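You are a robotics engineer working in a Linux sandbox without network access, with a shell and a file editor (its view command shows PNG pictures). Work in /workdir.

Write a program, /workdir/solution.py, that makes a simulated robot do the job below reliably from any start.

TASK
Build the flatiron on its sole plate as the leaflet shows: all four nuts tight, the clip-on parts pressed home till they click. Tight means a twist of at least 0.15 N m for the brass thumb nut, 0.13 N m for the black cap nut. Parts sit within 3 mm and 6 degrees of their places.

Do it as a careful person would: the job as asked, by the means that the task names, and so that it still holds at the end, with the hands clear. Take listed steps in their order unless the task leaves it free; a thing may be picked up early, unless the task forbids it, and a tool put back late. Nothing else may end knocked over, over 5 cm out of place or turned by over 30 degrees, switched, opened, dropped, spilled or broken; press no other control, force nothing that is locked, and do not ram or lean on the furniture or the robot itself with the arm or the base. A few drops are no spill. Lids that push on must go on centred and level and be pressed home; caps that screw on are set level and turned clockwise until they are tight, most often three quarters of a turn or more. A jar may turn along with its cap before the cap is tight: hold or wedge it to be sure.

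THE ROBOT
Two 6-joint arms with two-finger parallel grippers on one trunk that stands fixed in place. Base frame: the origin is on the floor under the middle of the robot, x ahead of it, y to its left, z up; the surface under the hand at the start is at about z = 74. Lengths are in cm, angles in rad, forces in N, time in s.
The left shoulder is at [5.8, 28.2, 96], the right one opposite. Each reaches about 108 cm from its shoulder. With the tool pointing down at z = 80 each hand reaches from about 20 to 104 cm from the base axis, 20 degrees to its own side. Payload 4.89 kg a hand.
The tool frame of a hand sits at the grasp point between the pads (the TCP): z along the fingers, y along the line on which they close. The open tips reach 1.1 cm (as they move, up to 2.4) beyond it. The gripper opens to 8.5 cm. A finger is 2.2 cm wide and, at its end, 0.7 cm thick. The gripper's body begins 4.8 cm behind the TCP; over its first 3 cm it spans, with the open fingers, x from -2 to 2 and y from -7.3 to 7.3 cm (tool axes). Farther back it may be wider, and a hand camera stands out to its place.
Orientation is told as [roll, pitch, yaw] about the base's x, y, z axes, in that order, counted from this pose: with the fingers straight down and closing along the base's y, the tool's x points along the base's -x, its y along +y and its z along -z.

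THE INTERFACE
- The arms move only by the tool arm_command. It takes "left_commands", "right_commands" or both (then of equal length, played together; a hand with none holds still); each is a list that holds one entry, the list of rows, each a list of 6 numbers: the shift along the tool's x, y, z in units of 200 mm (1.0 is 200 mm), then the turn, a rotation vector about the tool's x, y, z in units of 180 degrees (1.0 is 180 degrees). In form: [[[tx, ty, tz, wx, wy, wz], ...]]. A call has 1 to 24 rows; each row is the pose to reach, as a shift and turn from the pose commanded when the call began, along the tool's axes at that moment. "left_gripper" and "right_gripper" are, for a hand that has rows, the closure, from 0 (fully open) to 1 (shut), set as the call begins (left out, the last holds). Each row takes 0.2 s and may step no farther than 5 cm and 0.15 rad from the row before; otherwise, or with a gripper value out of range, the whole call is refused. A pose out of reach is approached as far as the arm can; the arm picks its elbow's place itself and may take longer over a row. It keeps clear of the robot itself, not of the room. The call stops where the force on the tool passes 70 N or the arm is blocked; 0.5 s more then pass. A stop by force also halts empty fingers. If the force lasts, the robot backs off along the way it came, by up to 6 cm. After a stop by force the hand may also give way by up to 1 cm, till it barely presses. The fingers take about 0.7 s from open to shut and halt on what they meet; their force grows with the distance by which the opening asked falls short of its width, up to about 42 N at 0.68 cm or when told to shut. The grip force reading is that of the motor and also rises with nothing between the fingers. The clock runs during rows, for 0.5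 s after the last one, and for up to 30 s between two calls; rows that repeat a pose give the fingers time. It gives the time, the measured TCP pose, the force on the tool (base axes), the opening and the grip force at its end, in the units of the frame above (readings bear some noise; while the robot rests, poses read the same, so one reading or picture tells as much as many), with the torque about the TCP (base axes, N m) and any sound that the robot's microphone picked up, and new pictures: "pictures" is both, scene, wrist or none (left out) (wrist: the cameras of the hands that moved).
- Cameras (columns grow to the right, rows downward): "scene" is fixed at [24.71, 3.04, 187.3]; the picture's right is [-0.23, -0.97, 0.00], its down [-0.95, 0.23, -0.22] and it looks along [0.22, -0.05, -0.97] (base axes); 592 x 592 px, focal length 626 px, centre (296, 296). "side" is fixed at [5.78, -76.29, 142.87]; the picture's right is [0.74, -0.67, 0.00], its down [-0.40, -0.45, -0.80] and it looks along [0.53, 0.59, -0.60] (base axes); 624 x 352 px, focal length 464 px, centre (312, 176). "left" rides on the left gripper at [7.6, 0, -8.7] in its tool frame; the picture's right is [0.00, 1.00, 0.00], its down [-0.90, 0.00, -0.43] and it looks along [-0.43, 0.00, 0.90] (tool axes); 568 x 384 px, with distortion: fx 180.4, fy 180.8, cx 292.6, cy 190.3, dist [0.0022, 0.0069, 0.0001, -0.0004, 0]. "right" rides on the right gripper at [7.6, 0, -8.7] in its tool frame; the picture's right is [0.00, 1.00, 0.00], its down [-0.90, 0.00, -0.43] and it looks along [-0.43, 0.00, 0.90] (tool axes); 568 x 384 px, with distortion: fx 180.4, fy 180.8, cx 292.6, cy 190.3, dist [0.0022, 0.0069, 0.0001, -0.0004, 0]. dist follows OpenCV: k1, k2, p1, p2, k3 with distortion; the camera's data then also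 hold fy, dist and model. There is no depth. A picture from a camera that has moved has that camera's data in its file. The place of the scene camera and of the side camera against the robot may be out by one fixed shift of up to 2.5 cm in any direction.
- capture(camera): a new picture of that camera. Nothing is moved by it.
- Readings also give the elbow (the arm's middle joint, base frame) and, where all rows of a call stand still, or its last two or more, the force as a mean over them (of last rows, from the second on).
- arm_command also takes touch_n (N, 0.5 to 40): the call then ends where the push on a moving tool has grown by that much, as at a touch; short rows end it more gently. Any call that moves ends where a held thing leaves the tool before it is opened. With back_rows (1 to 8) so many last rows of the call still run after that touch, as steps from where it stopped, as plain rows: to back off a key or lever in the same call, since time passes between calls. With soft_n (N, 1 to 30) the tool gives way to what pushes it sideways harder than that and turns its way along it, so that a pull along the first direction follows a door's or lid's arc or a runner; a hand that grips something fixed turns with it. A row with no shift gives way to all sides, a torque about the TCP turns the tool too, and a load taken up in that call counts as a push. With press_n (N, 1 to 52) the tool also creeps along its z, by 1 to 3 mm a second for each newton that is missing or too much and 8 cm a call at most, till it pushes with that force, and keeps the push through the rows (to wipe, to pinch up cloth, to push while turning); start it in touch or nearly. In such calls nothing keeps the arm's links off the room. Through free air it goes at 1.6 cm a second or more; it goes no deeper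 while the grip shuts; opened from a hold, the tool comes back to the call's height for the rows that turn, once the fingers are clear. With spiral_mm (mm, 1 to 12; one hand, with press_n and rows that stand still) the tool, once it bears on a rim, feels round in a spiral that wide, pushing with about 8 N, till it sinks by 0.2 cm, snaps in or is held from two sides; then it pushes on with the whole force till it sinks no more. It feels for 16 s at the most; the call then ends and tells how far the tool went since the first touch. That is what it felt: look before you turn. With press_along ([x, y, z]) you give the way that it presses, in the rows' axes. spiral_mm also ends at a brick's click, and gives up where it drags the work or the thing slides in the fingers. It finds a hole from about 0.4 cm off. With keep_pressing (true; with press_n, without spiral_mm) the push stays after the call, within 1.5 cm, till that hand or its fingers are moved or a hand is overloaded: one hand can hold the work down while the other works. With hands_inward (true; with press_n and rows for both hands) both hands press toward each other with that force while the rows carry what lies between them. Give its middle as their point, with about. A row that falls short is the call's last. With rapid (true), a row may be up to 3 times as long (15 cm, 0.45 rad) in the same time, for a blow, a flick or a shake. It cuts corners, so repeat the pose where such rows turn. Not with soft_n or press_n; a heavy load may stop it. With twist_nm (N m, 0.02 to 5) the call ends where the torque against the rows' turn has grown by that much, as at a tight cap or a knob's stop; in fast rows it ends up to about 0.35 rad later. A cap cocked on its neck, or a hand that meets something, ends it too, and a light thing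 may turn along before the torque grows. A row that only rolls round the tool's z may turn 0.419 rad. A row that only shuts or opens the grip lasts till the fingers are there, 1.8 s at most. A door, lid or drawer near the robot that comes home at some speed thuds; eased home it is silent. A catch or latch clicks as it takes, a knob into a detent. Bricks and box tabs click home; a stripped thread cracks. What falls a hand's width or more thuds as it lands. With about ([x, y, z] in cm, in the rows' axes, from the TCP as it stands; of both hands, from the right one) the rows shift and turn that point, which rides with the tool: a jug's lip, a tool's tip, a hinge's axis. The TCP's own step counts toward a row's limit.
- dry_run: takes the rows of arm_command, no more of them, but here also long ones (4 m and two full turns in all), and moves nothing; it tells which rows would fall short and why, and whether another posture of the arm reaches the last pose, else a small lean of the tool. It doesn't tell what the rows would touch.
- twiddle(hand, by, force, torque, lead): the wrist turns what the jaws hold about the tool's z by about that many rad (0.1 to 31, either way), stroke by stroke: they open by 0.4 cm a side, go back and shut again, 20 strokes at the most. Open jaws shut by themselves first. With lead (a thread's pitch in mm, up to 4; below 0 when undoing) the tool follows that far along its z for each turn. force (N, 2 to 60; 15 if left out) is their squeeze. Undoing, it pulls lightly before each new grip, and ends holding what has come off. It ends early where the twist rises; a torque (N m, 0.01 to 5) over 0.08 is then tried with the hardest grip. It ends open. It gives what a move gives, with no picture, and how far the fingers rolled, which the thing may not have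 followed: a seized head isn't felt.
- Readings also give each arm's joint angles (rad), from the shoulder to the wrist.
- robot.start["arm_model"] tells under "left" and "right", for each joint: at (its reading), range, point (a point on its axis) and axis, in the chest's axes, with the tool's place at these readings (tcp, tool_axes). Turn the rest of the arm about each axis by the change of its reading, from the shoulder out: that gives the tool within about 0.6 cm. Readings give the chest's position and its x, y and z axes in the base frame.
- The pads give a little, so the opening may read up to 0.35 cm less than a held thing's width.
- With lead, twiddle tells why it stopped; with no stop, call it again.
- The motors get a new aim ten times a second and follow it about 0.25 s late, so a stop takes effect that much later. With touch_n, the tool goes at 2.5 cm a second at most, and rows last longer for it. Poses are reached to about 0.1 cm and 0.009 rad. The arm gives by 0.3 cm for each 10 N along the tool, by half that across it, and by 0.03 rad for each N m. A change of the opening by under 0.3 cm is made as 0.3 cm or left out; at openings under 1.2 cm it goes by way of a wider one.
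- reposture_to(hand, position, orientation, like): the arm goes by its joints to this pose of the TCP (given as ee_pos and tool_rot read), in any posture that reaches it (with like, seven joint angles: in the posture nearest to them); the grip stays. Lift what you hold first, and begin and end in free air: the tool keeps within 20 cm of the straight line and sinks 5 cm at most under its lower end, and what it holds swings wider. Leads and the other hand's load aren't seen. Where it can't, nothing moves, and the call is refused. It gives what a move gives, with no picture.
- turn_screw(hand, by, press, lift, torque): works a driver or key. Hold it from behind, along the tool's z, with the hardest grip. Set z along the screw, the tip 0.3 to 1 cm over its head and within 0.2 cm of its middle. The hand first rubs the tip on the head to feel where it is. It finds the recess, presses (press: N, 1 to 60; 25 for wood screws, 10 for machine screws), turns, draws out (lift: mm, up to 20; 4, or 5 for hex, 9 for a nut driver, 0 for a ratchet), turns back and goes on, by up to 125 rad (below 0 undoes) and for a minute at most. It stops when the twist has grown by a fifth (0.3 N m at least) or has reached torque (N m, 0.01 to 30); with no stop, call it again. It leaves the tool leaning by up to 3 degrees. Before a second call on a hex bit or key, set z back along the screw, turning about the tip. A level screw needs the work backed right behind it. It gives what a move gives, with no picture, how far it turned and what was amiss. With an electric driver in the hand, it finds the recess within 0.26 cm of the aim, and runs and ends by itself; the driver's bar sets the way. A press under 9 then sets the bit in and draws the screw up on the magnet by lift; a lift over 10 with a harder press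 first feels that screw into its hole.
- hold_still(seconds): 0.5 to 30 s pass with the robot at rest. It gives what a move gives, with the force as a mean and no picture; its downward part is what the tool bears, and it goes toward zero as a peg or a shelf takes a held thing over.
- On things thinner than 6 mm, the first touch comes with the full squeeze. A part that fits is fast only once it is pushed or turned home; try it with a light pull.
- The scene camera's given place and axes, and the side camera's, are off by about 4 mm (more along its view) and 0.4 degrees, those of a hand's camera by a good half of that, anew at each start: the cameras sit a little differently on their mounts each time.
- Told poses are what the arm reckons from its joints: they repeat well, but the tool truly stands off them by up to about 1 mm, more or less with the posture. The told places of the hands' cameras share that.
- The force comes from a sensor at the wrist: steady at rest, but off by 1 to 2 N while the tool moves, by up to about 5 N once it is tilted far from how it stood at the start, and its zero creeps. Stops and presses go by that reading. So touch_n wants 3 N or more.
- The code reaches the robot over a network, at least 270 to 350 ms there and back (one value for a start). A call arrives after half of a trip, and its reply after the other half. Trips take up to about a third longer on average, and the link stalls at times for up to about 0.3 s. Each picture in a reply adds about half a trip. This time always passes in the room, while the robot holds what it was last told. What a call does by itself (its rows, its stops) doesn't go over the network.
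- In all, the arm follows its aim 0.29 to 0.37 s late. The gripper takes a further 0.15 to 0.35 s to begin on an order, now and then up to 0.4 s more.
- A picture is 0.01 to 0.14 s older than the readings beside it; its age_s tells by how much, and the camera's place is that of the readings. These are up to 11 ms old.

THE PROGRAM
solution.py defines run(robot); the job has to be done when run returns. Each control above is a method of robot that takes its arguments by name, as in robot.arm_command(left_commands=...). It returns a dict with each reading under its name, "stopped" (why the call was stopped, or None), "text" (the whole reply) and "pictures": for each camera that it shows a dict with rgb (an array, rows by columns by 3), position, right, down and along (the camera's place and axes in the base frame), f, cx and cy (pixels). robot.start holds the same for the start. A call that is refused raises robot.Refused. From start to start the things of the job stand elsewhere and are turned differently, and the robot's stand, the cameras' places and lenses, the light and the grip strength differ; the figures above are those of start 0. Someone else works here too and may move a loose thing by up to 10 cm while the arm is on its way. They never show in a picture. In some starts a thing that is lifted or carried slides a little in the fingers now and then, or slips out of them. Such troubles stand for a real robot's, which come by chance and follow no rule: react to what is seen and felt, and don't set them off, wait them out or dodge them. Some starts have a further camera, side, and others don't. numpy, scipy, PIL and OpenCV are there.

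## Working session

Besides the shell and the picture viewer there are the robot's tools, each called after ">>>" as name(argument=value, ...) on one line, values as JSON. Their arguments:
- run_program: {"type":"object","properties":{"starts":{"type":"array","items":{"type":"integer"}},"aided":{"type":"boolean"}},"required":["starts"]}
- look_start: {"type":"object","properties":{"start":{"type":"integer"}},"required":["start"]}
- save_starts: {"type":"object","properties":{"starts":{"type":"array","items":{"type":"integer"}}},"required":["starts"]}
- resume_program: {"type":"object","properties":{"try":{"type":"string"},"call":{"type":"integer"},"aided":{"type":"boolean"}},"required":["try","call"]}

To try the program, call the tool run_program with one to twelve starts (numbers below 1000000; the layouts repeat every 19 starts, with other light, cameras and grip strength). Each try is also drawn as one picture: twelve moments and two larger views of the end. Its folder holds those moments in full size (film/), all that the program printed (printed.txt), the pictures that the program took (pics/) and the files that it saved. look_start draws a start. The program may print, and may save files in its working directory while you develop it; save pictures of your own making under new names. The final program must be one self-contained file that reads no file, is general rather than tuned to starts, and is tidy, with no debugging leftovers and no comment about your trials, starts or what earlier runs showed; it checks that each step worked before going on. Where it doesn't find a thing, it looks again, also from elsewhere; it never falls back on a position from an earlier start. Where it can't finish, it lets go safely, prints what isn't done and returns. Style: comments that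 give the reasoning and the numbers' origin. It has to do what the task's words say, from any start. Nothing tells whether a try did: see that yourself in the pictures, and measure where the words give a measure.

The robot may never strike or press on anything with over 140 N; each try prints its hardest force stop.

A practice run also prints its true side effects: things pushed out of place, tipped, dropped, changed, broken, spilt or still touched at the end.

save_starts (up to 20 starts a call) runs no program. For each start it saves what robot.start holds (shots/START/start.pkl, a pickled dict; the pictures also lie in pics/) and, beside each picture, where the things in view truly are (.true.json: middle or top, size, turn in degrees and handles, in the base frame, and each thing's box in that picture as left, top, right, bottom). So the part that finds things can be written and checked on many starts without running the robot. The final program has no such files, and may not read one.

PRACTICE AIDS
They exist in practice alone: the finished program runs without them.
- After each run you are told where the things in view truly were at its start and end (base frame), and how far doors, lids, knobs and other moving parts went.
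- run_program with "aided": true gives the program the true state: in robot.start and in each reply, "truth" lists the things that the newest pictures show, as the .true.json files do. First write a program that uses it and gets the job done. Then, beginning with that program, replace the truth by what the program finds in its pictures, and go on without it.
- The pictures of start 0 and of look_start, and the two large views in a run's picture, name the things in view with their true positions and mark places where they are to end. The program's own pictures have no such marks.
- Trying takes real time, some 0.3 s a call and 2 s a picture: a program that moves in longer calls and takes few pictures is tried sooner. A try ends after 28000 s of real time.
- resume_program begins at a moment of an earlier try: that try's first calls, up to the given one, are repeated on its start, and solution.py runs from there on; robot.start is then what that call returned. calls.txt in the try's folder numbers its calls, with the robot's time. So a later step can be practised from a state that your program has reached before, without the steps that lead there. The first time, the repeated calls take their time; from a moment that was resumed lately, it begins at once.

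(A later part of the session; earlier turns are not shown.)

```bash
cd /workdir && cat src/a_geo.py src/b_parts.py
```

```text
import copy
import functools
import itertools

import cv2
import numpy as np
from scipy.spatial import ConvexHull
from scipy.spatial.transform import Rotation

# ----------------------------------------------------------------------------
# Poses (4 x 4 matrices, cm and rad)
# ----------------------------------------------------------------------------

EX, EY, EZ = np.eye(3)
PI = np.pi
inv = np.linalg.inv
norm = np.linalg.norm


def unit(v):
    return v / np.maximum(norm(v, axis=-1, keepdims=True), 1e-9)


def pose(at=(0, 0, 0), turn=(0, 0, 0)):
    """A pose from a place and a rotation vector or matrix."""
    T = np.eye(4)
    turn = np.asarray(turn, float)
    T[:3, :3] = turn if turn.ndim == 2 else cv2.Rodrigues(turn)[0]
    T[:3, 3] = at
    return T


def turned(x=0.0, y=0.0, z=0.0):
    return pose(turn=(x, y, z))


def rotvec(T):
    return Rotation.from_matrix(T[:3, :3]).as_rotvec()


def carry(T, points):
    return np.asarray(points, float) @ T[:3, :3].T + T[:3, 3]


def shifted(T, by):
    """T moved along the base axes."""
    return pose(by) @ T


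def gap(A, B):
    """Distance and angle between two poses."""
    return norm(A[:3, 3] - B[:3, 3]), norm(rotvec(inv(A) @ B))


def between(A, B, s):
    T = A @ pose(turn=s * rotvec(inv(A) @ B))
    T[:3, 3] = (1 - s) * A[:3, 3] + s * B[:3, 3]
    return T


def heading(v):
    return np.arctan2(v[1], v[0])


def wrapped(angle):
    return (angle + PI) % (2 * PI) - PI


# ----------------------------------------------------------------------------
# Shapes: unions of convex pieces, with flat marks such as holes
# ----------------------------------------------------------------------------

def box(x, y, z, bevel=0.0):
    """Corners of a box given by three ranges; a bevel stands in for rounded edges."""
    lo, hi = np.array([x, y, z], float).T
    signs = np.array(list(itertools.product((-1, 1), repeat=3)))
    half = (hi - lo) / 2
    if bevel:
        return np.vstack([(lo + hi) / 2 + signs * (half - bevel * (1 - e)) for e in np.eye(3)])
    return (lo + hi) / 2 + signs * half


def ring(radius, z, x=0.0, y=0.0, sides=24):
    a = (np.arange(sides) + 0.5) * 2 * PI / sides
    return np.c_[x + radius * np.cos(a), y + radius * np.sin(a), np.full(sides, z)]


def lathe(profile, x=0.0, y=0.0, sides=24):
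    """Corners of a body of revolution from its (radius, height) pairs."""
    return np.vstack([ring(r, z, x, y, sides) for r, z in profile])


def iron_outline(rear, bend, tip, half, z, power=2.0, corner=0.5, nose=0.2):
    """The outline that all plates share: parallel from the heel to the bend, then curving to the nose."""
    u = np.linspace(0, 1, 11)
    x = np.r_[rear, rear + corner, bend + (tip - bend) * u]
    y = np.r_[half - corner, half, half - (half - nose) * u ** power]
    return np.c_[np.r_[x, x], np.r_[y, -y], np.full(2 * len(x), z)]


class Shape:
    """Holds the faces of convex pieces and sample points along their edges and marks.

    A mark is (loop of points, normal of the face that bears it, sign): the sign is -1 where the
    inside is darker than the face and 1 where it is lighter.
    """

    def __init__(self, pieces, marks=(), creases=True):
        self.pieces = pieces
        self.corners = np.vstack(pieces)
        self.planes, volumes, edges, first = [], [], [], 0
        for points in pieces:
            hull = ConvexHull(points)
            faces = hull.equations
            volumes.append(hull.volume)
            self.planes.append(faces[np.unique(faces.round(5), axis=0, return_index=True)[1]])
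            for i, (simplex, neighbours) in enumerate(zip(hull.simplices, hull.neighbors)):
                for k, j in enumerate(neighbours):
                    bend = faces[i, :3] @ faces[j, :3]
                    if j > i and bend < 0.99999:
                        a, b = np.delete(simplex, k) + first
                        n1, n2 = faces[i, :3], faces[j, :3]
                        edges.append((a, b, n1, n2, n1 + n2, creases and bend < 0.5, 0))
            first += len(points)
        for loop, normal, sign in marks:
            middle = loop.mean(0)
            for k in range(len(loop)):
                nxt = (k + 1) % len(loop)
                outward = (loop[k] + loop[nxt]) / 2 - middle
                edges.append((first + k, first + nxt, normal, normal, outward, True, sign))
            first += len(loop)
        self.vertices = np.vstack(list(pieces) + [m[0] for m in marks])
        a, b, n1, n2, outward, sharp, sign = map(np.array, zip(*edges))
        length = norm(self.vertices[b] - self.vertices[a], axis=1)
        spacing = 0.1 + 0.06 * np.ptp(self.corners, axis=0).max() ** 0.6
        count = np.maximum(1, np.round(length / spacing)).astype(int)
        e = np.repeat(np.arange(len(a)), count)
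        s = np.concatenate([(np.arange(n) + 0.5) / n for n in count])[:, None]
        self.ends = a[e], b[e], s  #DEV
        self.points = self.vertices[a[e]] * (1 - s) + self.vertices[b[e]] * s
        self.steps = (self.vertices[b[e]] - self.vertices[a[e]]) / count[e, None]
        self.n1, self.n2, self.outward = n1[e], n2[e], outward[e]
        self.sharp, self.sign = sharp[e], sign[e]
        self.middle = (self.corners.min(0) + self.corners.max(0)) / 2
        self.radius = norm(self.corners - self.middle, axis=1).max()
        self.centroid = np.average([p.mean(0) for p in pieces], axis=0, weights=volumes)

    def cloud(self):
        """Points on the edges and faces, about 0.3 cm apart."""
        cloud = [self.corners, self.points]
        for points, faces in zip(self.pieces, self.planes):
            ticks = [np.linspace(a, b, int((b - a) / 0.3) + 2) for a, b in zip(points.min(0), points.max(0))]
            grid = np.stack(np.meshgrid(*ticks), -1).reshape(-1, 3)
            height = grid @ faces[:, :3].T + faces[:, 3]
            near = np.abs(height.max(1)) < 0.15
            cloud.append(grid[near] - faces[height[near].argmax(1), :3] * height[near].max(1, keepdims=True))
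        cloud = np.vstack(cloud)
        return cloud[np.unique(np.round(cloud / 0.2), axis=0, return_index=True)[1]]

    def distance(self, points):
        """Distance from the surface, below 0 inside (a little short of the truth off the edges)."""
        return np.min([(points @ f[:, :3].T + f[:, 3]).max(1) for f in self.planes], axis=0)

    def hides(self, points, eye, margin=-0.02):
        """Whether the shape, grown by the margin, lies between each point and the eye."""
        hidden = np.zeros(len(points), bool)
        for f in self.planes:
            here = points @ f[:, :3].T + f[:, 3] - margin
            there = f[:, :3] @ eye + f[:, 3] - margin
            cross = here / np.where(np.abs(here - there) < 1e-9, 1e-9, here - there)
            enter = np.where(here > 0, np.where(there > 0, 2, cross), 0).max(1)
            leave = np.where((here <= 0) & (there > 0), cross, 1).min(1)
            hidden |= enter < leave
        return hidden

    def seen_from(self, eye):
        """Indices of the samples that show from the eye, and which of them lie on the outline."""
        ray = eye - self.points
        f1, f2 = (ray * self.n1).sum(1) > 0, (ray * self.n2).sum(1) > 0
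        i = np.flatnonzero((f1 != f2) | (f1 & self.sharp))
        if len(self.planes) > 1:
            i = i[~self.hides(self.points[i], eye)]
        return i, f1[i] != f2[i]

# ----------------------------------------------------------------------------
# The kit. Sizes in cm, measured in close pictures of the hand cameras. Each part has its origin
# in its bottom face, with x toward the iron's nose and z up once it is assembled.
# ----------------------------------------------------------------------------

TABLE_TOP = 74.0
BOARD_TOP = 74.87
SOLE_TOP = 75.67
STUD = 4.4  # the studs stand this far before and behind the spindle, which is the iron's origin


def hole(radius, z, x=0.0, y=0.0, facing=1, sign=-1):
    return ring(radius, z, x, y, 12), facing * EZ, sign


def plate(rear, bend, tip, half, thickness):
    return np.vstack([iron_outline(rear, bend, tip, half, z) for z in (0, thickness)])


def stud_holes(radius, z):
    return [hole(radius, z, x) for x in (-STUD, STUD)]


def sole_outline(z):
    outline = iron_outline(-8.4, -3.09, 12.25, 5.0, z)
    outline[[0, 1, 13, 14], 1] *= 0.985  # the heel is a little narrower than the bend
    return outline


# Ways to lie on a level surface.
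UPRIGHT = np.eye(4)
UPSIDE_DOWN = turned(x=PI)
X_UP = turned(y=-PI / 2)
Y_UP = turned(x=PI / 2)
Y_DOWN = turned(x=-PI / 2)


class Kind:
    """One kind of part.

    paints: the colour's name for each piece of the shape (the last one holds for the rest)
    rests:  the ways in which it may lie
    spin:   how often it looks the same in a turn about its z (0 for a round part)
    """

    def __init__(self, name, shape, paints, rests=(UPRIGHT,), spin=1):
        self.name, self.shape, self.paints, self.rests, self.spin = name, shape, paints, rests, spin
        self.large = shape.radius > 5


# The steel sides of the sole mirror the board, so only its top face serves for fitting.
SOLE = Kind('sole plate', Shape([np.vstack([sole_outline(0), sole_outline(-0.02)])]), ['steel'])
HEATER = Kind('heating element', Shape([plate(-7.6, -2.1, 7.6, 3, 0.4)], stud_holes(0.43, 0.4)), ['copper'])
INSULATOR = Kind('insulating plate', HEATER.shape, ['cream'])
PRESSURE_PLATE = Kind('pressure plate', Shape(
    [plate(-7.6, -2.1, 7.6, 3, 0.6), box((-3.57, -0.43), (-2.87, -1.43), (0.5, 1.2))], stud_holes(0.43, 0.6)),
    ['iron'])
BRASS_NUT = Kind('brass nut', Shape([lathe([(1.08, 0), (1.08, 1.1)])], [hole(0.42, 1.1), hole(0.42, 0, facing=-1)]),
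                 ['brass'], (UPRIGHT, X_UP), spin=0)
TERMINAL = Kind('terminal block', Shape(
    [box((-0.55, 0.55), (-1.7, 1.7), (0, 1.4))], [hole(0.3, 1.42, y=y) for y in (-0.85, 0.85)]),
    ['china'], (X_UP, UPRIGHT, UPSIDE_DOWN), spin=2)
FUSE = Kind('fuse', Shape([lathe([(0.36, -1.28), (0.44, -1.2), (0.44, 1.2), (0.36, 1.28)])]),
            ['green'], (X_UP,), spin=0)
THERMOSTAT = Kind('thermostat', Shape(
    [box((-1.275, 1.275), (-0.86, 0.86), (0, 1.36)), lathe([(0.275, 1.3), (0.275, 3.8)], sides=12)]),
    ['blue', 'brass'], (Y_UP, X_UP, UPRIGHT), spin=2)
COVER = Kind('cover', Shape(
    [np.vstack([iron_outline(-8.6, -3.54, 11.0, 4.82, 0), iron_outline(-8.4, -3.65, 10.18, 4.21, 3.5)])],
    stud_holes(0.28, 3.5) + [hole(0.43, 3.5)]), ['steel'])
DECK = Kind('deck', Shape(
    [plate(-8, -0.15, 9.4, 3, 0.7)],
    stud_holes(0.28, 0.7) + [hole(0.43, 0.7), hole(0.28, 0.7, -7), hole(0.28, 0.7, 6.8)]), ['cream'])
CAP_NUT = Kind('cap nut', Shape(
    [lathe([(0.92, 0), (0.92, 1.15), (0.8, 1.42), (0.5, 1.58)])], [hole(0.26, 0, facing=-1)]),
    ['black'], (UPRIGHT, UPSIDE_DOWN, X_UP), spin=0)
# Ten white dots grow clockwise from the dial's x axis; the leaflet has the smallest toward the nose.
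DIAL = Kind('dial', Shape(
    [lathe([(1.96, 0), (1.96, 1.3)])],
    [hole(0.1 + k / 60, 1.3, 1.25 * np.cos(0.56 * k), -1.25 * np.sin(0.56 * k), sign=1) for k in range(10)]),
    ['dotted'], (UPRIGHT, UPSIDE_DOWN, X_UP))
HANDLE = Kind('handle', Shape(
    [box((-4.67, 4.87), (-1.29, 1.29), (4.27, 5.97), 0.3),  # grip
     box((-7.68, 7.56), (-1.15, 1.15), (4.0, 5.45), 0.22),  # bar
     box((-7.7, -6.2), (-1.38, 1.38), (0, 4.55), 0.15),  # legs
     box((6.1, 7.5), (-0.97, 0.97), (0, 5), 0.15),
     box((-9.3, -7.5), (-1.18, 1.18), (0, 0.75)),  # foot, and its tab for the heel rest
     box((-8.81, -8.33), (-0.65, 0.65), (0.5, 1.96))]
    + [lathe([(0.29, 5), (0.29, 6.15)], x, sides=12) for x in (-6.6, 6.5)]  # pegs above and below
    + [lathe([(0.29, -0.6), (0.29, 0.5)], x, sides=12) for x in (-7, 6.8)], creases=False),
    ['orange', 'cream'], (Y_UP, Y_DOWN, UPRIGHT))
LAMP = Kind('lamp', Shape([lathe([(0.66, 0), (0.66, 0.95), (0.49, 1.36)])], [hole(0.32, 0, facing=-1)]),
            ['red'], (UPRIGHT, X_UP, UPSIDE_DOWN), spin=0)
HEEL_REST = Kind('heel rest', Shape(
    [box((-0.7, 0.7), (-2.7, 2.7), (0, 3.6))],
    [(np.array([[x, y, 0] for x, y in ((-0.28, -0.8), (0.28, -0.8), (0.28, 0.8), (-0.28, 0.8))]), -EZ, -1)]),
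    ['black'], (X_UP, UPRIGHT, UPSIDE_DOWN), spin=2)
CORD_GUARD = Kind('cord guard', Shape([lathe([(0.8, 0), (0.8, 1.29), (0.5, 3.6)])], [hole(0.32, 0, facing=-1)]),
                  ['slate'], (X_UP, UPRIGHT), spin=0)

# The board, with its origin in the middle of its top face and its long side along y. On it are two
# rails for the plates, two for the deck, a cradle for the fuse, two sockets for the handle, two
# small pegs and the six posts that keep the sole plate in place.
BOARD = Kind('board', Shape([box((-17, 17), (-43, 43), (-0.02, 0))]), ['wood'])
POSTS = [lathe([(0.65, 0), (0.65, 0.7)], x, y, 12)
         for x, y in ((7.2, 6.45), (4.05, 10.1), (-0.95, 10.1), (-4.15, 6.45), (4.9, -6.1), (-1.8, -6.05))]
SOCKETS = [lathe([(0.9, 0), (0.9, 0.75)], -11.5, y, 12) for y in (-22.25, -36.1)]
FITTINGS = Shape(
    [box((-14.3, 13.5), (y - 0.45, y + 0.45), (0, 0.93)) for y in (26.05, 36.15)]
    + [box((-4.2, -0.2), (y - 0.45, y + 0.45), (0, 0.93)) for y in (-22.2, -33.2)]
    + [box((-11.2, -9.8), (2.3, 3.6), (0, 0.85)), box((12.25, 12.75), (-14.7, -13.4), (0, 1.2))]
    + [lathe([(0.25, 0), (0.25, 0.8)], 12.5, -8.55, 6)] + SOCKETS + POSTS)
# From afar the red posts look like the lamp, the sockets like brass nuts and the white label like the terminal block.
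DECOYS = {LAMP: Shape(POSTS), BRASS_NUT: Shape(SOCKETS), TERMINAL: Shape([box((-16.8, -15.4), (-8.05, 7.95), (0, 0.02))])}
SOLE_ON_BOARD = pose((1.6, 0.65, SOLE_TOP - BOARD_TOP), (0, 0, -PI / 2))
STUDS = Shape([lathe([(0.36, 0), (0.23, 5.2)], x, sides=8) for x in (-STUD, STUD)])

# The leaflet is an A3 sheet that leans back by 27 degrees; its origin is in the middle of its foot.
LEAFLET = Shape([np.array([(x, y, z) for x, z in ((0, 0), (13.5, 26.5), (15, 0)) for y in (-21.5, 21.5)])])
```

```bash
cd /workdir && cat src/c_view.py src/d_find.py
```

```text
# ----------------------------------------------------------------------------
# Pictures, and fitting shapes to their edges
# ----------------------------------------------------------------------------

# Brightness and two colour differences. Colour counts double, as shadows change it less.
CHANNELS = np.array([[1 / 3, 1 / 3, 1 / 3], [2, -2, 0], [1, 1, -2]], np.float32)


# Colours are told as the logarithms of brightness, red over green and green over blue, each less
# that of the board's wood in the same picture, which takes out exposure and cast. For each paint:
# its top faces, its side faces, and the spread about them.
TONES = np.array([[1 / 3, 1 / 3, 1 / 3], [1, -1, 0], [0, 1, -1]], np.float32)
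PAINTS = {
    'wood': ((0, 0, 0), (-0.5, 0, 0), (0.3, 0.04, 0.06)),
    'copper': ((0.0, 0.045, 0.16), (-0.3, 0.03, 0.12), (0.3, 0.03, 0.055)),
    'brass': ((-0.15, 0.05, 0.58), (-0.75, 0.18, 0.75), (0.42, 0.08, 0.17)),
    'black': ((-0.75, -0.21, -0.36), (-1.1, -0.1, -0.22), (0.23, 0.05, 0.06)),
    'dotted': ((-0.75, -0.21, -0.36), (-1.1, -0.1, -0.22), (0.27, 0.05, 0.06)),
    'iron': ((-0.16, -0.21, -0.34), (-0.5, -0.18, -0.3), (0.16, 0.04, 0.05)),
    'slate': ((0, -0.23, -0.38), (-0.35, -0.21, -0.34), (0.16, 0.03, 0.04)),
    'steel': ((0.28, -0.21, -0.33), (0.5, -0.21, -0.33), (0.13, 0.035, 0.045)),
    'cream': ((0.56, -0.2, -0.28), (0.12, -0.165, -0.24), (0.14, 0.035, 0.05)),
    'china': ((0.72, -0.22, -0.33), (0.1, -0.15, -0.26), (0.11, 0.035, 0.05)),
    'orange': ((0, 0.36, 0.31), (-0.3, 0.36, 0.35), (0.2, 0.07, 0.12)),
    'red': ((-0.28, 0.9, -0.24), (-0.65, 0.85, -0.05), (0.25, 0.2, 0.11)),
    'green': ((-0.07, -0.76, 0), (-0.45, -0.72, 0.06), (0.25, 0.14, 0.08)),
    'blue': ((-0.16, -0.49, -0.74), (-0.6, -0.36, -0.66), (0.2, 0.08, 0.1)),
}
PATTERNS = {'copper': 9, 'dotted': 5}  # pixels of zigzag or white dot that have to be bridged


def lookup(image, uv):
    """The image's values at pixel positions given in an array of any shape."""
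    size = uv.shape[:-1] + image.shape[2:]
    if not uv.size:
        return np.zeros(size)
    grid = uv.reshape(-1, uv.shape[-2], 2).astype(np.float32)
    return cv2.remap(image, grid, None, cv2.INTER_LINEAR, borderMode=cv2.BORDER_REPLICATE).reshape(size)


class View:
    """A picture with its camera's pose. `screens` are (shape, pose) pairs that may hide things."""

    def __init__(self, picture, camera, screens=()):
        self.rgb = np.asarray(picture['rgb'], np.float32)
        self.focal = np.array([picture['f'], picture.get('fy', picture['f'])])
        self.centre = np.array([picture['cx'], picture['cy']]) - 0.5
        self.lens = picture.get('dist', np.zeros(5))
        self.camera = camera
        self.screens = list(screens)
        self.tones = np.log(self.rgb + 8) @ TONES.T
        self.wood = self.find_wood()
        self.likenesses = {}

    def find_wood(self):
        """The board's tone: the commonest one among the pixels of a brownish hue."""
        tones = cv2.resize(self.tones, None, fx=0.2, fy=0.2, interpolation=cv2.INTER_AREA).reshape(-1, 3)
        wood = np.array([4.55, 0.26, 0.41], np.float32)
        for reach in (0.16, 0.08, 0.06):
            near = (norm(tones[:, 1:] - wood[1:], axis=1) < reach) & (tones[:, 0] > 3.6)
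            if near.sum() > 20:
                wood = np.median(tones[near], axis=0)
        return wood

    def behind(self, screens):
        """The same picture with more screens."""
        view = copy.copy(self)
        view.screens = self.screens + list(screens)
        return view

    def likeness(self, *paints):
        """A picture of how well each pixel goes with any of the paints, from 0 to 1."""
        for paint in set(paints) - set(self.likenesses):
            top, side, spread = np.array(PAINTS[paint], np.float32)
            misfits = (np.square(self.tones - (self.wood + tone)) @ spread ** -2 for tone in (top, side))
            like = np.maximum(*(w / (1 + m / 8) ** 2 for w, m in zip((1, 0.6), misfits)))
            self.likenesses[paint] = cv2.morphologyEx(like, cv2.MORPH_CLOSE, np.ones((PATTERNS.get(paint, 1),) * 2))
        return functools.reduce(np.maximum, (self.likenesses[paint] for paint in paints))

    @property
    def eye(self):
        return self.camera[:3, 3]

    def project(self, points):
        q = (points - self.eye) @ self.camera[:3, :3]
        xy = q[..., :2] / np.maximum(q[..., 2:], 0.1)
        x, y = np.clip(xy[..., 0], -2, 2), np.clip(xy[..., 1], -2, 2)
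        k1, k2, p1, p2, _ = self.lens
        r2 = np.minimum(x * x + y * y, 4)  # the lens model holds only within the picture
        skew = np.stack([2 * p1 * x * y + p2 * (r2 + 2 * x * x), p1 * (r2 + 2 * y * y) + 2 * p2 * x * y], -1)
        return (xy * (1 + k1 * r2 + k2 * r2 * r2)[..., None] + skew) * self.focal + self.centre

    def uncovered(self, shapes, grown=3):
        """A mask that is 0 where the screens and these further (shape, pose) pairs show."""
        mask = np.ones(self.rgb.shape[:2], np.float32)
        for shape, T in self.screens + list(shapes):
            for points in shape.pieces:
                points = carry(T, points)
                depth = (points - self.eye) @ self.camera[:3, 2]
                if depth.min() < 3:  # cut off what lies behind the camera
                    a, b = np.nonzero((depth < 3)[:, None] & (depth >= 3))
                    s = ((3 - depth[a]) / (depth[b] - depth[a]))[:, None]
                    points = np.vstack([points[depth >= 3], points[a] * (1 - s) + points[b] * s])
                if len(points):
                    cv2.fillConvexPoly(mask, cv2.convexHull(np.rint(self.project(points)).astype(np.int32)), 0)
        return cv2.erode(mask, np.ones((grown, grown)))

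    def sees(self, points, border=3):
        uv = self.project(points)
        ok = ((uv > border) & (uv < np.array(self.rgb.shape[1::-1]) - 1 - border)).all(1)
        for shape, T in self.screens:
            if ok.any():
                back = inv(T)
                ok[ok] = ~shape.hides(carry(back, points[ok]), carry(back, self.eye), 0.08)
        return ok


class Edges:
    """For each sample of a shape that shows in the views, the edge strength across it (half-pixel steps)."""

    def __init__(self, kind, T, views, reach):
        span = np.arange(-2 * reach - 4, 2 * reach + 5) / 2
        found = zip(*(self.read(kind, T, view, span) for view in views))
        self.index, self.outline, self.points, self.slope, self.length, profile, like = map(np.concatenate, found)
        change = profile[:, 4:] + profile[:, 3:-1] - profile[:, 1:-3] - profile[:, :-4]
        level = profile[:, :, 0].mean(1, keepdims=True) + 20
        sign = kind.shape.sign[self.index, None]
        e = np.where(sign == 0, norm(change, axis=2), np.maximum(-sign * change[..., 0], 0)) / level / 2
        lo, mid, hi = e[:, :-2], e[:, 1:-1], e[:, 2:]
        self.offsets = span[3:-3] + 0.25 * np.clip((hi - lo) / np.maximum(2 * mid - lo - hi, 1e-6), -1, 1)
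        # Grain and the board's figure stay below a contrast of about 0.12.
        self.clear = mid ** 2 / (mid ** 2 + 0.12 ** 2) * (mid >= lo) * (mid > hi)
        # An outline counts fully only with the part's own colour 1.5 pixels inside it.
        self.clear *= np.where(self.outline[:, None], np.minimum(0.25 + 1.8 * like[:, :-6], 1), 1)
        self.appeal = self.clear * mid ** 0.3

    @staticmethod
    def read(kind, T, view, span):
        """Index, outline flag, place, pixels outward per cm of shift, length and profiles of the samples."""
        shape = kind.shape
        i, outline = shape.seen_from(carry(inv(T), view.eye))
        points = carry(T, shape.points[i])
        ok = view.sees(points)
        i, outline, points = i[ok], outline[ok], points[ok]
        uv = view.project(points[:, None] + 0.01 * np.eye(4, 3, -1))
        slope = (uv[:, 1:] - uv[:, :1]) / 0.01
        along = np.einsum('ij,ijk->ik', shape.steps[i] @ T[:3, :3].T, slope)
        length = np.minimum(norm(along, axis=1), 4.0)
        along = unit(along)
        across = along[:, ::-1] * [1, -1]
        slope = np.einsum('ijk,ik->ij', slope, across)
        side = np.where((slope * (shape.outward[i] @ T[:3, :3].T)).sum(1) < 0, -1, 1)[:, None]
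        line = uv[:, :1] + span[:, None] * (side * across)[:, None]
        profile = lookup(view.rgb, line + np.multiply.outer([-1, 0, 1], along)[:, :, None]).mean(0) @ CHANNELS.T
        return i, outline, points, side * slope, length, profile, lookup(view.likeness(*kind.paints), line)

    def nearest(self, width, expected=0.0):
        """Offset (pixels) and clearness (0 to 1) of the best edge near where each sample is expected."""
        miss = (self.offsets - np.reshape(expected, (-1, 1))) / width
        best = np.argmax(self.appeal / (1 + miss ** 2), axis=1)
        rows = np.arange(len(best))
        return self.offsets[rows, best], self.clear[rows, best]

    def support(self):
        """How well the picture bears out each sample, from 0 to 1."""
        return (self.clear * np.exp(-(self.offsets / 0.9) ** 2)).max(1)

    def motion(self, centre, axes):
        """Pixels outward for each turn about the axes through the centre, and for each shift along them."""
        return np.c_[np.cross(self.points - centre, self.slope) @ axes, self.slope @ axes]


# How far a fit may move a pose: three turns (rad), then three shifts (cm).
FREE = (0.5, 0.5, 0.5, 1, 1, 1)
LEVEL = (1e-4, 1e-4, 0.5, 1, 1, 1e-3)


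def nudged(T, centre, axes, step):
    return pose(centre + axes @ step[3:], axes @ step[:3]) @ pose(-centre) @ T


def trust(miss, width):
    """Weight of a pixel of edge; stray edges get next to none."""
    return 1 / (1 + (2 * miss / width) ** 2) ** 2


def fit(kind, T, views, slack=FREE, reaches=(6, 3, 2), axes=np.eye(3)):
    """Moves the pose until the shape's edges lie on those in the views, searching ever closer."""
    stiffness = np.diag(1 / np.square(slack))
    moved = np.zeros(6)
    for reach in reaches:
        edges = Edges(kind, T, views, reach)
        centre = carry(T, kind.shape.middle)
        J = edges.motion(centre, axes)
        step = np.zeros(6)
        for width in reach * np.array([0.9, 0.65, 0.45]):
            offset, clear = edges.nearest(width, J @ step)
            weight = clear * edges.length * trust(offset - J @ step, width) / width
            step = np.linalg.solve(J.T @ (J * weight[:, None]) + stiffness, J.T @ (weight * offset) - stiffness @ moved)
        T = nudged(T, centre, axes, step)
        moved += step
    return T


def slide(kind, T, views, far, reach=10):
    """Tries a grid of shifts and small turns and gives the pose under which most edges are met, and their share."""
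    edges = Edges(kind, T, views, reach)
    if not edges.outline.any():
        return T, 0.0
    centre = carry(T, kind.shape.middle)
    some = slice(None, None, len(edges.index) // 150 + 1)
    shifts = np.linspace(-far, far, 9)
    turns = (-0.1, -0.05, 0, 0.05, 0.1) if kind.large else (0,)
    lifts = (-0.5, -0.25, 0, 0.25, 0.5) if len(views) > 1 else (0,)
    steps = np.stack(np.meshgrid(0, 0, turns, shifts, shifts, lifts), -1).reshape(-1, 6)
    near = cv2.dilate(edges.clear[some], np.ones((1, 3)))
    near = np.pad(cv2.blur(near, (3, 1)), ((0, 0), (1, 1)))
    columns = np.rint(2 * edges.motion(centre, np.eye(3))[some] @ steps.T).astype(int) + near.shape[1] // 2
    length = edges.length[some]
    met = length @ np.take_along_axis(near, np.clip(columns, 0, near.shape[1] - 1), 1) / length.sum()
    return nudged(T, centre, np.eye(3), steps[met.argmax()]), met.max()


def agreement(kind, T, views):
    """The share of the outline that the views bear out; holes and creases add to it or take from it."""
    edges = Edges(kind, T, views, 2)
    support, outline = edges.support(), edges.outline
    marks = kind.shape.sign[edges.index] != 0
    gain = np.where(outline, support, np.where(marks, support - 0.35, 0.5 * (support - 0.2)))
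    return gain @ edges.length / (edges.length[outline].sum() + 3)

# ----------------------------------------------------------------------------
# Finding parts: silhouettes on a chart of colour likeness first, then edges
# ----------------------------------------------------------------------------

class Thing:
    """A part where it was last seen."""

    def __init__(self, kind, T, score=1.0):
        self.kind, self.T, self.score = kind, T, score

    @property
    def centre(self):
        return carry(self.T, self.kind.shape.middle)

    @property
    def cloud(self):
        return carry(self.T, self.kind.shape.cloud)

    @property
    def screen(self):
        return self.kind.shape, self.T


class Ground:
    """The heights of what a part may rest on, in cells of 0.25 cm."""

    def __init__(self, board, things=()):
        self.board = board
        self.heights = np.full((480, 640), TABLE_TOP, np.float32)
        pieces = [carry(board, p) for p in BOARD.shape.pieces + FITTINGS.pieces]
        for points in pieces:
            outline = cv2.convexHull(self.cells(points)[:, ::-1].astype(np.int32))
            cv2.fillConvexPoly(self.heights, outline, float(points[:, 2].max()))
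        if things:
            cloud = np.vstack([thing.cloud for thing in things])
            np.maximum.at(self.heights, tuple(self.cells(cloud).T), cloud[:, 2])
            self.heights = cv2.morphologyEx(self.heights, cv2.MORPH_CLOSE, np.ones((3, 3)))

    def cells(self, points):
        return np.clip(np.rint(points[..., :2] * 4 + (0, 320)).astype(int), 0, (479, 639))

    def under(self, points):
        cells = self.cells(points)
        return self.heights[cells[..., 0], cells[..., 1]]

    def settle(self, shape, T, tips=(0.05, 0.1, 0.17, 0.25, 0.35, 0.48, 0.6)):
        """The pose in which the part comes to rest here: tipped whichever way lets its weight sink lowest."""
        turns = [(0, 0, 0)] + [(t * np.cos(a), t * np.sin(a), 0) for t in tips for a in np.arange(12) * PI / 6]
        turns = Rotation.from_rotvec(turns).as_matrix()
        centre = carry(T, shape.centroid)
        points = carry(T, shape.points[::len(shape.points) // 250 + 1]) - centre
        points = points @ turns.transpose(0, 2, 1) + centre
        lifts = (self.under(points) - points[..., 2]).max(1)
        best = np.argmin(lifts + 0.1 * np.arccos(np.minimum(turns[:, 2, 2], 1)))
        return pose(centre + lifts[best] * EZ, turns[best]) @ pose(-centre) @ T


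def chart_step(kind):
    return 0.4 if kind.large else 0.2


@functools.cache
def silhouettes(kind, rest):
    """For each heading of a part lying in that way: its turn, and per paint a kernel that weighs the
    silhouette against a rim about it."""
    shape, step, lying = kind.shape, chart_step(kind), kind.rests[rest]
    half = int(shape.radius / step) + 5
    standing = abs(lying[2, 2]) > 0.5
    count = 36 if kind.large else 24 if shape.radius > 1.5 else 12
    if standing:
        count = 1 if kind.spin == 0 or kind is DIAL else count // kind.spin
    found = []
    for k in range(count):
        turn = turned(z=k * 2 * PI / count / (max(kind.spin, 1) if standing else 1)) @ lying
        owner = np.zeros((8 * half + 4,) * 2, np.uint8)
        pieces = [carry(turn, points - shape.middle) for points in shape.pieces]
        for n in np.argsort([points[:, 2].max() for points in pieces]):
            cells = 4 * (pieces[n][:, 1::-1] / step + half) + 1.5
            cv2.fillConvexPoly(owner, cv2.convexHull(np.rint(cells).astype(np.int32)), min(int(n) + 1, len(kind.paints)))
        masks = [cv2.resize(np.float32(owner == n + 1), (2 * half + 1,) * 2, interpolation=cv2.INTER_AREA)
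                 for n in range(len(kind.paints))]
        kernels = []
        for mask in masks:
            rim = cv2.dilate(mask, cv2.getStructuringElement(cv2.MORPH_ELLIPSE, (7, 7))) - mask
            kernels.append((mask / mask.sum() - rim / rim.sum()) / len(masks))
        found.append((turn, kernels))
    return found


def standing_out(view, paint, board):
    """The likeness to a paint, less what the bare board or the table round it has anyway."""
    like = view.likeness(paint)
    grid = np.mgrid[-19.5:20:1.5, -46.5:47:1.5, 0:1].reshape(3, -1).T
    beyond = np.maximum(np.abs(grid[:, 0]) - 17, np.abs(grid[:, 1]) - 43)
    levels = []
    for points in (grid[beyond < 0], grid[beyond > 1.5]):
        points = carry(board, points)
        points = points[view.sees(points)]
        levels.append(np.median(lookup(like, view.project(points))) if len(points) > 5 else 0)
    off_board = view.uncovered([(BOARD.shape, board)], grown=1)
    return like - np.float32(levels[0] + (levels[1] - levels[0]) * off_board)


class Charts:
    """Lays the views' likeness to a kind's paints out flat, at the height of its top, and matches silhouettes."""

    def __init__(self, kind, views, board, known):
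        self.kind, self.views = kind, views
        self.free = [np.pad(view.uncovered(known)[1:-1, 1:-1], 1) for view in views]
        self.images = [[standing_out(view, paint, board) for paint in kind.paints] for view in views]

    def matches(self, rest, centre, half):
        """The cells about a centre, and one by one each silhouette's turn and its match at those cells."""
        kind, step = self.kind, chart_step(self.kind)
        border = len(silhouettes(kind, rest)[0][1][0]) // 2
        ticks = [c + step * np.arange(-n, n + 1) for c, n in zip(centre, np.int32(np.divide(half, step)) + border)]
        height = np.ptp(carry(kind.rests[rest], kind.shape.corners)[:, 2])
        cells = np.stack(np.meshgrid(*ticks, BOARD_TOP + max(height, 1.4) - 0.4, indexing='ij'), -1)[:, :, 0]
        total, weight = 0, 0
        for view, free, images in zip(self.views, self.free, self.images):
            uv = view.project(cells)
            seen = lookup(free, uv)
            total = total + np.array([seen * lookup(image, uv) for image in images])
            weight = weight + seen
        charts = np.float32(total / np.maximum(weight, 1))
        inner = (slice(border, -border),) * 2
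        return cells[inner], ((turn, sum(cv2.filter2D(c, -1, k) for c, k in zip(charts, kernels))[inner])
                              for turn, kernels in silhouettes(kind, rest))

    def peaks(self, centre, half, count):
        """The places where some silhouette matches best, each with how well."""
        best = 0
        for rest in range(len(self.kind.rests)):
            cells, matches = self.matches(rest, centre, half)
            best = functools.reduce(np.maximum, (match for _, match in matches), best)
        places = []
        while len(places) < count and best.max() > 0.06:
            place = cells[np.unravel_index(best.argmax(), best.shape)][:2]
            places.append((place, best.max()))
            best[norm(cells[..., :2] - place, axis=2) < min(self.kind.shape.radius + 0.6, 4)] = 0
        return places


def twins(kind, T):
    """The poses with much the same silhouette, which only holes, screws or dots tell from this one."""
    if kind is DIAL:
        turns = [turned(z=a) for a in np.arange(1, 30) * PI / 15] + [UPSIDE_DOWN]
    else:
        turns = [UPSIDE_DOWN] if kind in (TERMINAL, CAP_NUT, LAMP, HEEL_REST, CORD_GUARD) else []
    return [T @ pose(kind.shape.middle) @ turn @ pose(-kind.shape.middle) for turn in turns]


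def identify(charts, place, ground, known):
    """The part's best pose near a place. One view gives no height, so then it keeps to the ground."""
    kind, views = charts.kind, charts.views
    stereo = len(views) > 1
    starts = []
    for rest in range(len(kind.rests)):
        cells, matches = charts.matches(rest, place, (1.7, 1.7) if kind.large else (0.7, 0.7))
        for turn, match in sorted(matches, key=lambda m: -m[1].max())[:4 if stereo else 2]:
            T = pose(cells[np.unravel_index(match.argmax(), match.shape)]) @ turn @ pose(-kind.shape.middle)
            starts.append(ground.settle(kind.shape, T))
            if gap(T, starts[-1])[1] > 0.15:
                starts.append(ground.settle(kind.shape, T, tips=()))
    tall = [(shape, T) for shape, T in known if 5 < shape.radius < 12 and norm(T[:2, 3] - place) < 18]
    views = [view.behind(tall) for view in views]
    slack = FREE if stereo else (0.05, 0.05, 0.5, 1, 1, 0.01)
    far = 0.8 if kind.large else 0.5
    slid = sorted((slide(kind, T, views, far, 10 if stereo else 6) for T in starts), key=lambda s: -s[1])

    def best_of(poses, reaches):
        poses = [fit(kind, T, views, slack, reaches) for T in poses]
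        return max((Thing(kind, T, agreement(kind, T, views)) for T in poses), key=lambda thing: thing.score)

    thing = best_of([T for T, _ in slid[:6 if stereo else 3]], (5, 3, 2) if stereo else (3, 2))
    others = sorted(twins(kind, thing.T), key=lambda T: -agreement(kind, T, views))[:3]
    return best_of([thing.T] + others, (3, 2))


def locate(kind, views, centre, half, ground, known, count=3):
    """Candidates for a part within half (x, y) of a centre, best first. Known things are left out."""
    if kind in DECOYS and len(views) == 1:
        known = known + [(DECOYS[kind], ground.board)]
    charts = Charts(kind, views, ground.board, known)
    places = charts.peaks(centre, half, count)
    found = []
    for place, match in places:
        if match > 0.45 * places[0][1] or len(found) < count - 2:
            found.append(identify(charts, place, ground, known))
            found[-1].match = match
    return sorted(found, key=lambda thing: -thing.score * thing.match ** 0.5)


def find_rectangle(view, image, z, depth, width, x_range=(10, 125)):
    """The pose of the level rectangle of that size over which an image is brightest against its rim, or None."""
    cells = np.stack(np.meshgrid(np.arange(10, 125.0), np.arange(-80, 80.0), z, indexing='ij'), -1)[:, :, 0]
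    chart = lookup(np.pad(image[1:-1, 1:-1], 1), view.project(cells))
    best, found = 0.15, None
    for yaw in np.arange(-0.3, 0.31, 0.025):
        x, y = np.abs(np.mgrid[-52:53, -52:53].transpose(1, 2, 0) @ turned(z=yaw)[:2, :2]).transpose(2, 0, 1)
        out = np.maximum(x - depth / 2, y - width / 2)
        inside, rim = np.float32((out < 0) & (out > -3)), np.float32((out > 0) & (out < 3))
        match = cv2.filter2D(chart, -1, inside / inside.sum() - rim / rim.sum(), borderType=cv2.BORDER_CONSTANT)
        match *= (cells[..., 0] > x_range[0]) & (cells[..., 0] < x_range[1])
        if match.max() > best:
            best, found = match.max(), pose(cells[np.unravel_index(match.argmax(), match.shape)], (0, 0, yaw))
    return found


def find_board(view):
    T = find_rectangle(view, view.likeness('wood'), BOARD_TOP, 34, 86)
    return None if T is None else fit(BOARD, T, [view], LEVEL, (8, 5, 3, 2))


def find_leaflet(view, board):
    """The leaflet is the patch of thin dark lines behind the board. Unseen, it is taken to stand close by."""
    lines = cv2.morphologyEx(view.tones[..., 0].copy(), cv2.MORPH_BLACKHAT, np.ones((5, 5)))
    lines *= view.uncovered([(BOARD.shape, shifted(board, (2.5, 0, 0)))])
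    printed = cv2.morphologyEx(np.minimum(lines / 0.15, 1) ** 2, cv2.MORPH_CLOSE, np.ones((19, 19)))
    T = find_rectangle(view, printed, TABLE_TOP, 12, 41, board[0, 3] + np.array([24, 39]))
    return shifted(board, (20, 0, TABLE_TOP - BOARD_TOP)) if T is None else T @ pose((-6.7, 0, 0))


def find_all(kinds, views, centre, half, ground, known):
    """One thing for each entry of kinds, as far as they show.

    Large parts go first, and clear cases before doubtful ones; what is found no longer counts for
    the rest, so that no nut is found in the dial and no terminal block in the handle.
    """
    things, known = [], list(known)
    for large, least in itertools.product((True, False), (0.72, 0.3)):
        for kind in dict.fromkeys(kinds):
            wanted = kinds.count(kind) - sum(thing.kind is kind for thing in things)
            if kind.large == large and wanted:
                for thing in locate(kind, views, centre, half, ground, known, wanted + 3)[:wanted]:
                    if thing.score > least:
                        things.append(thing)
                        known.append(thing.screen)
    return things
```

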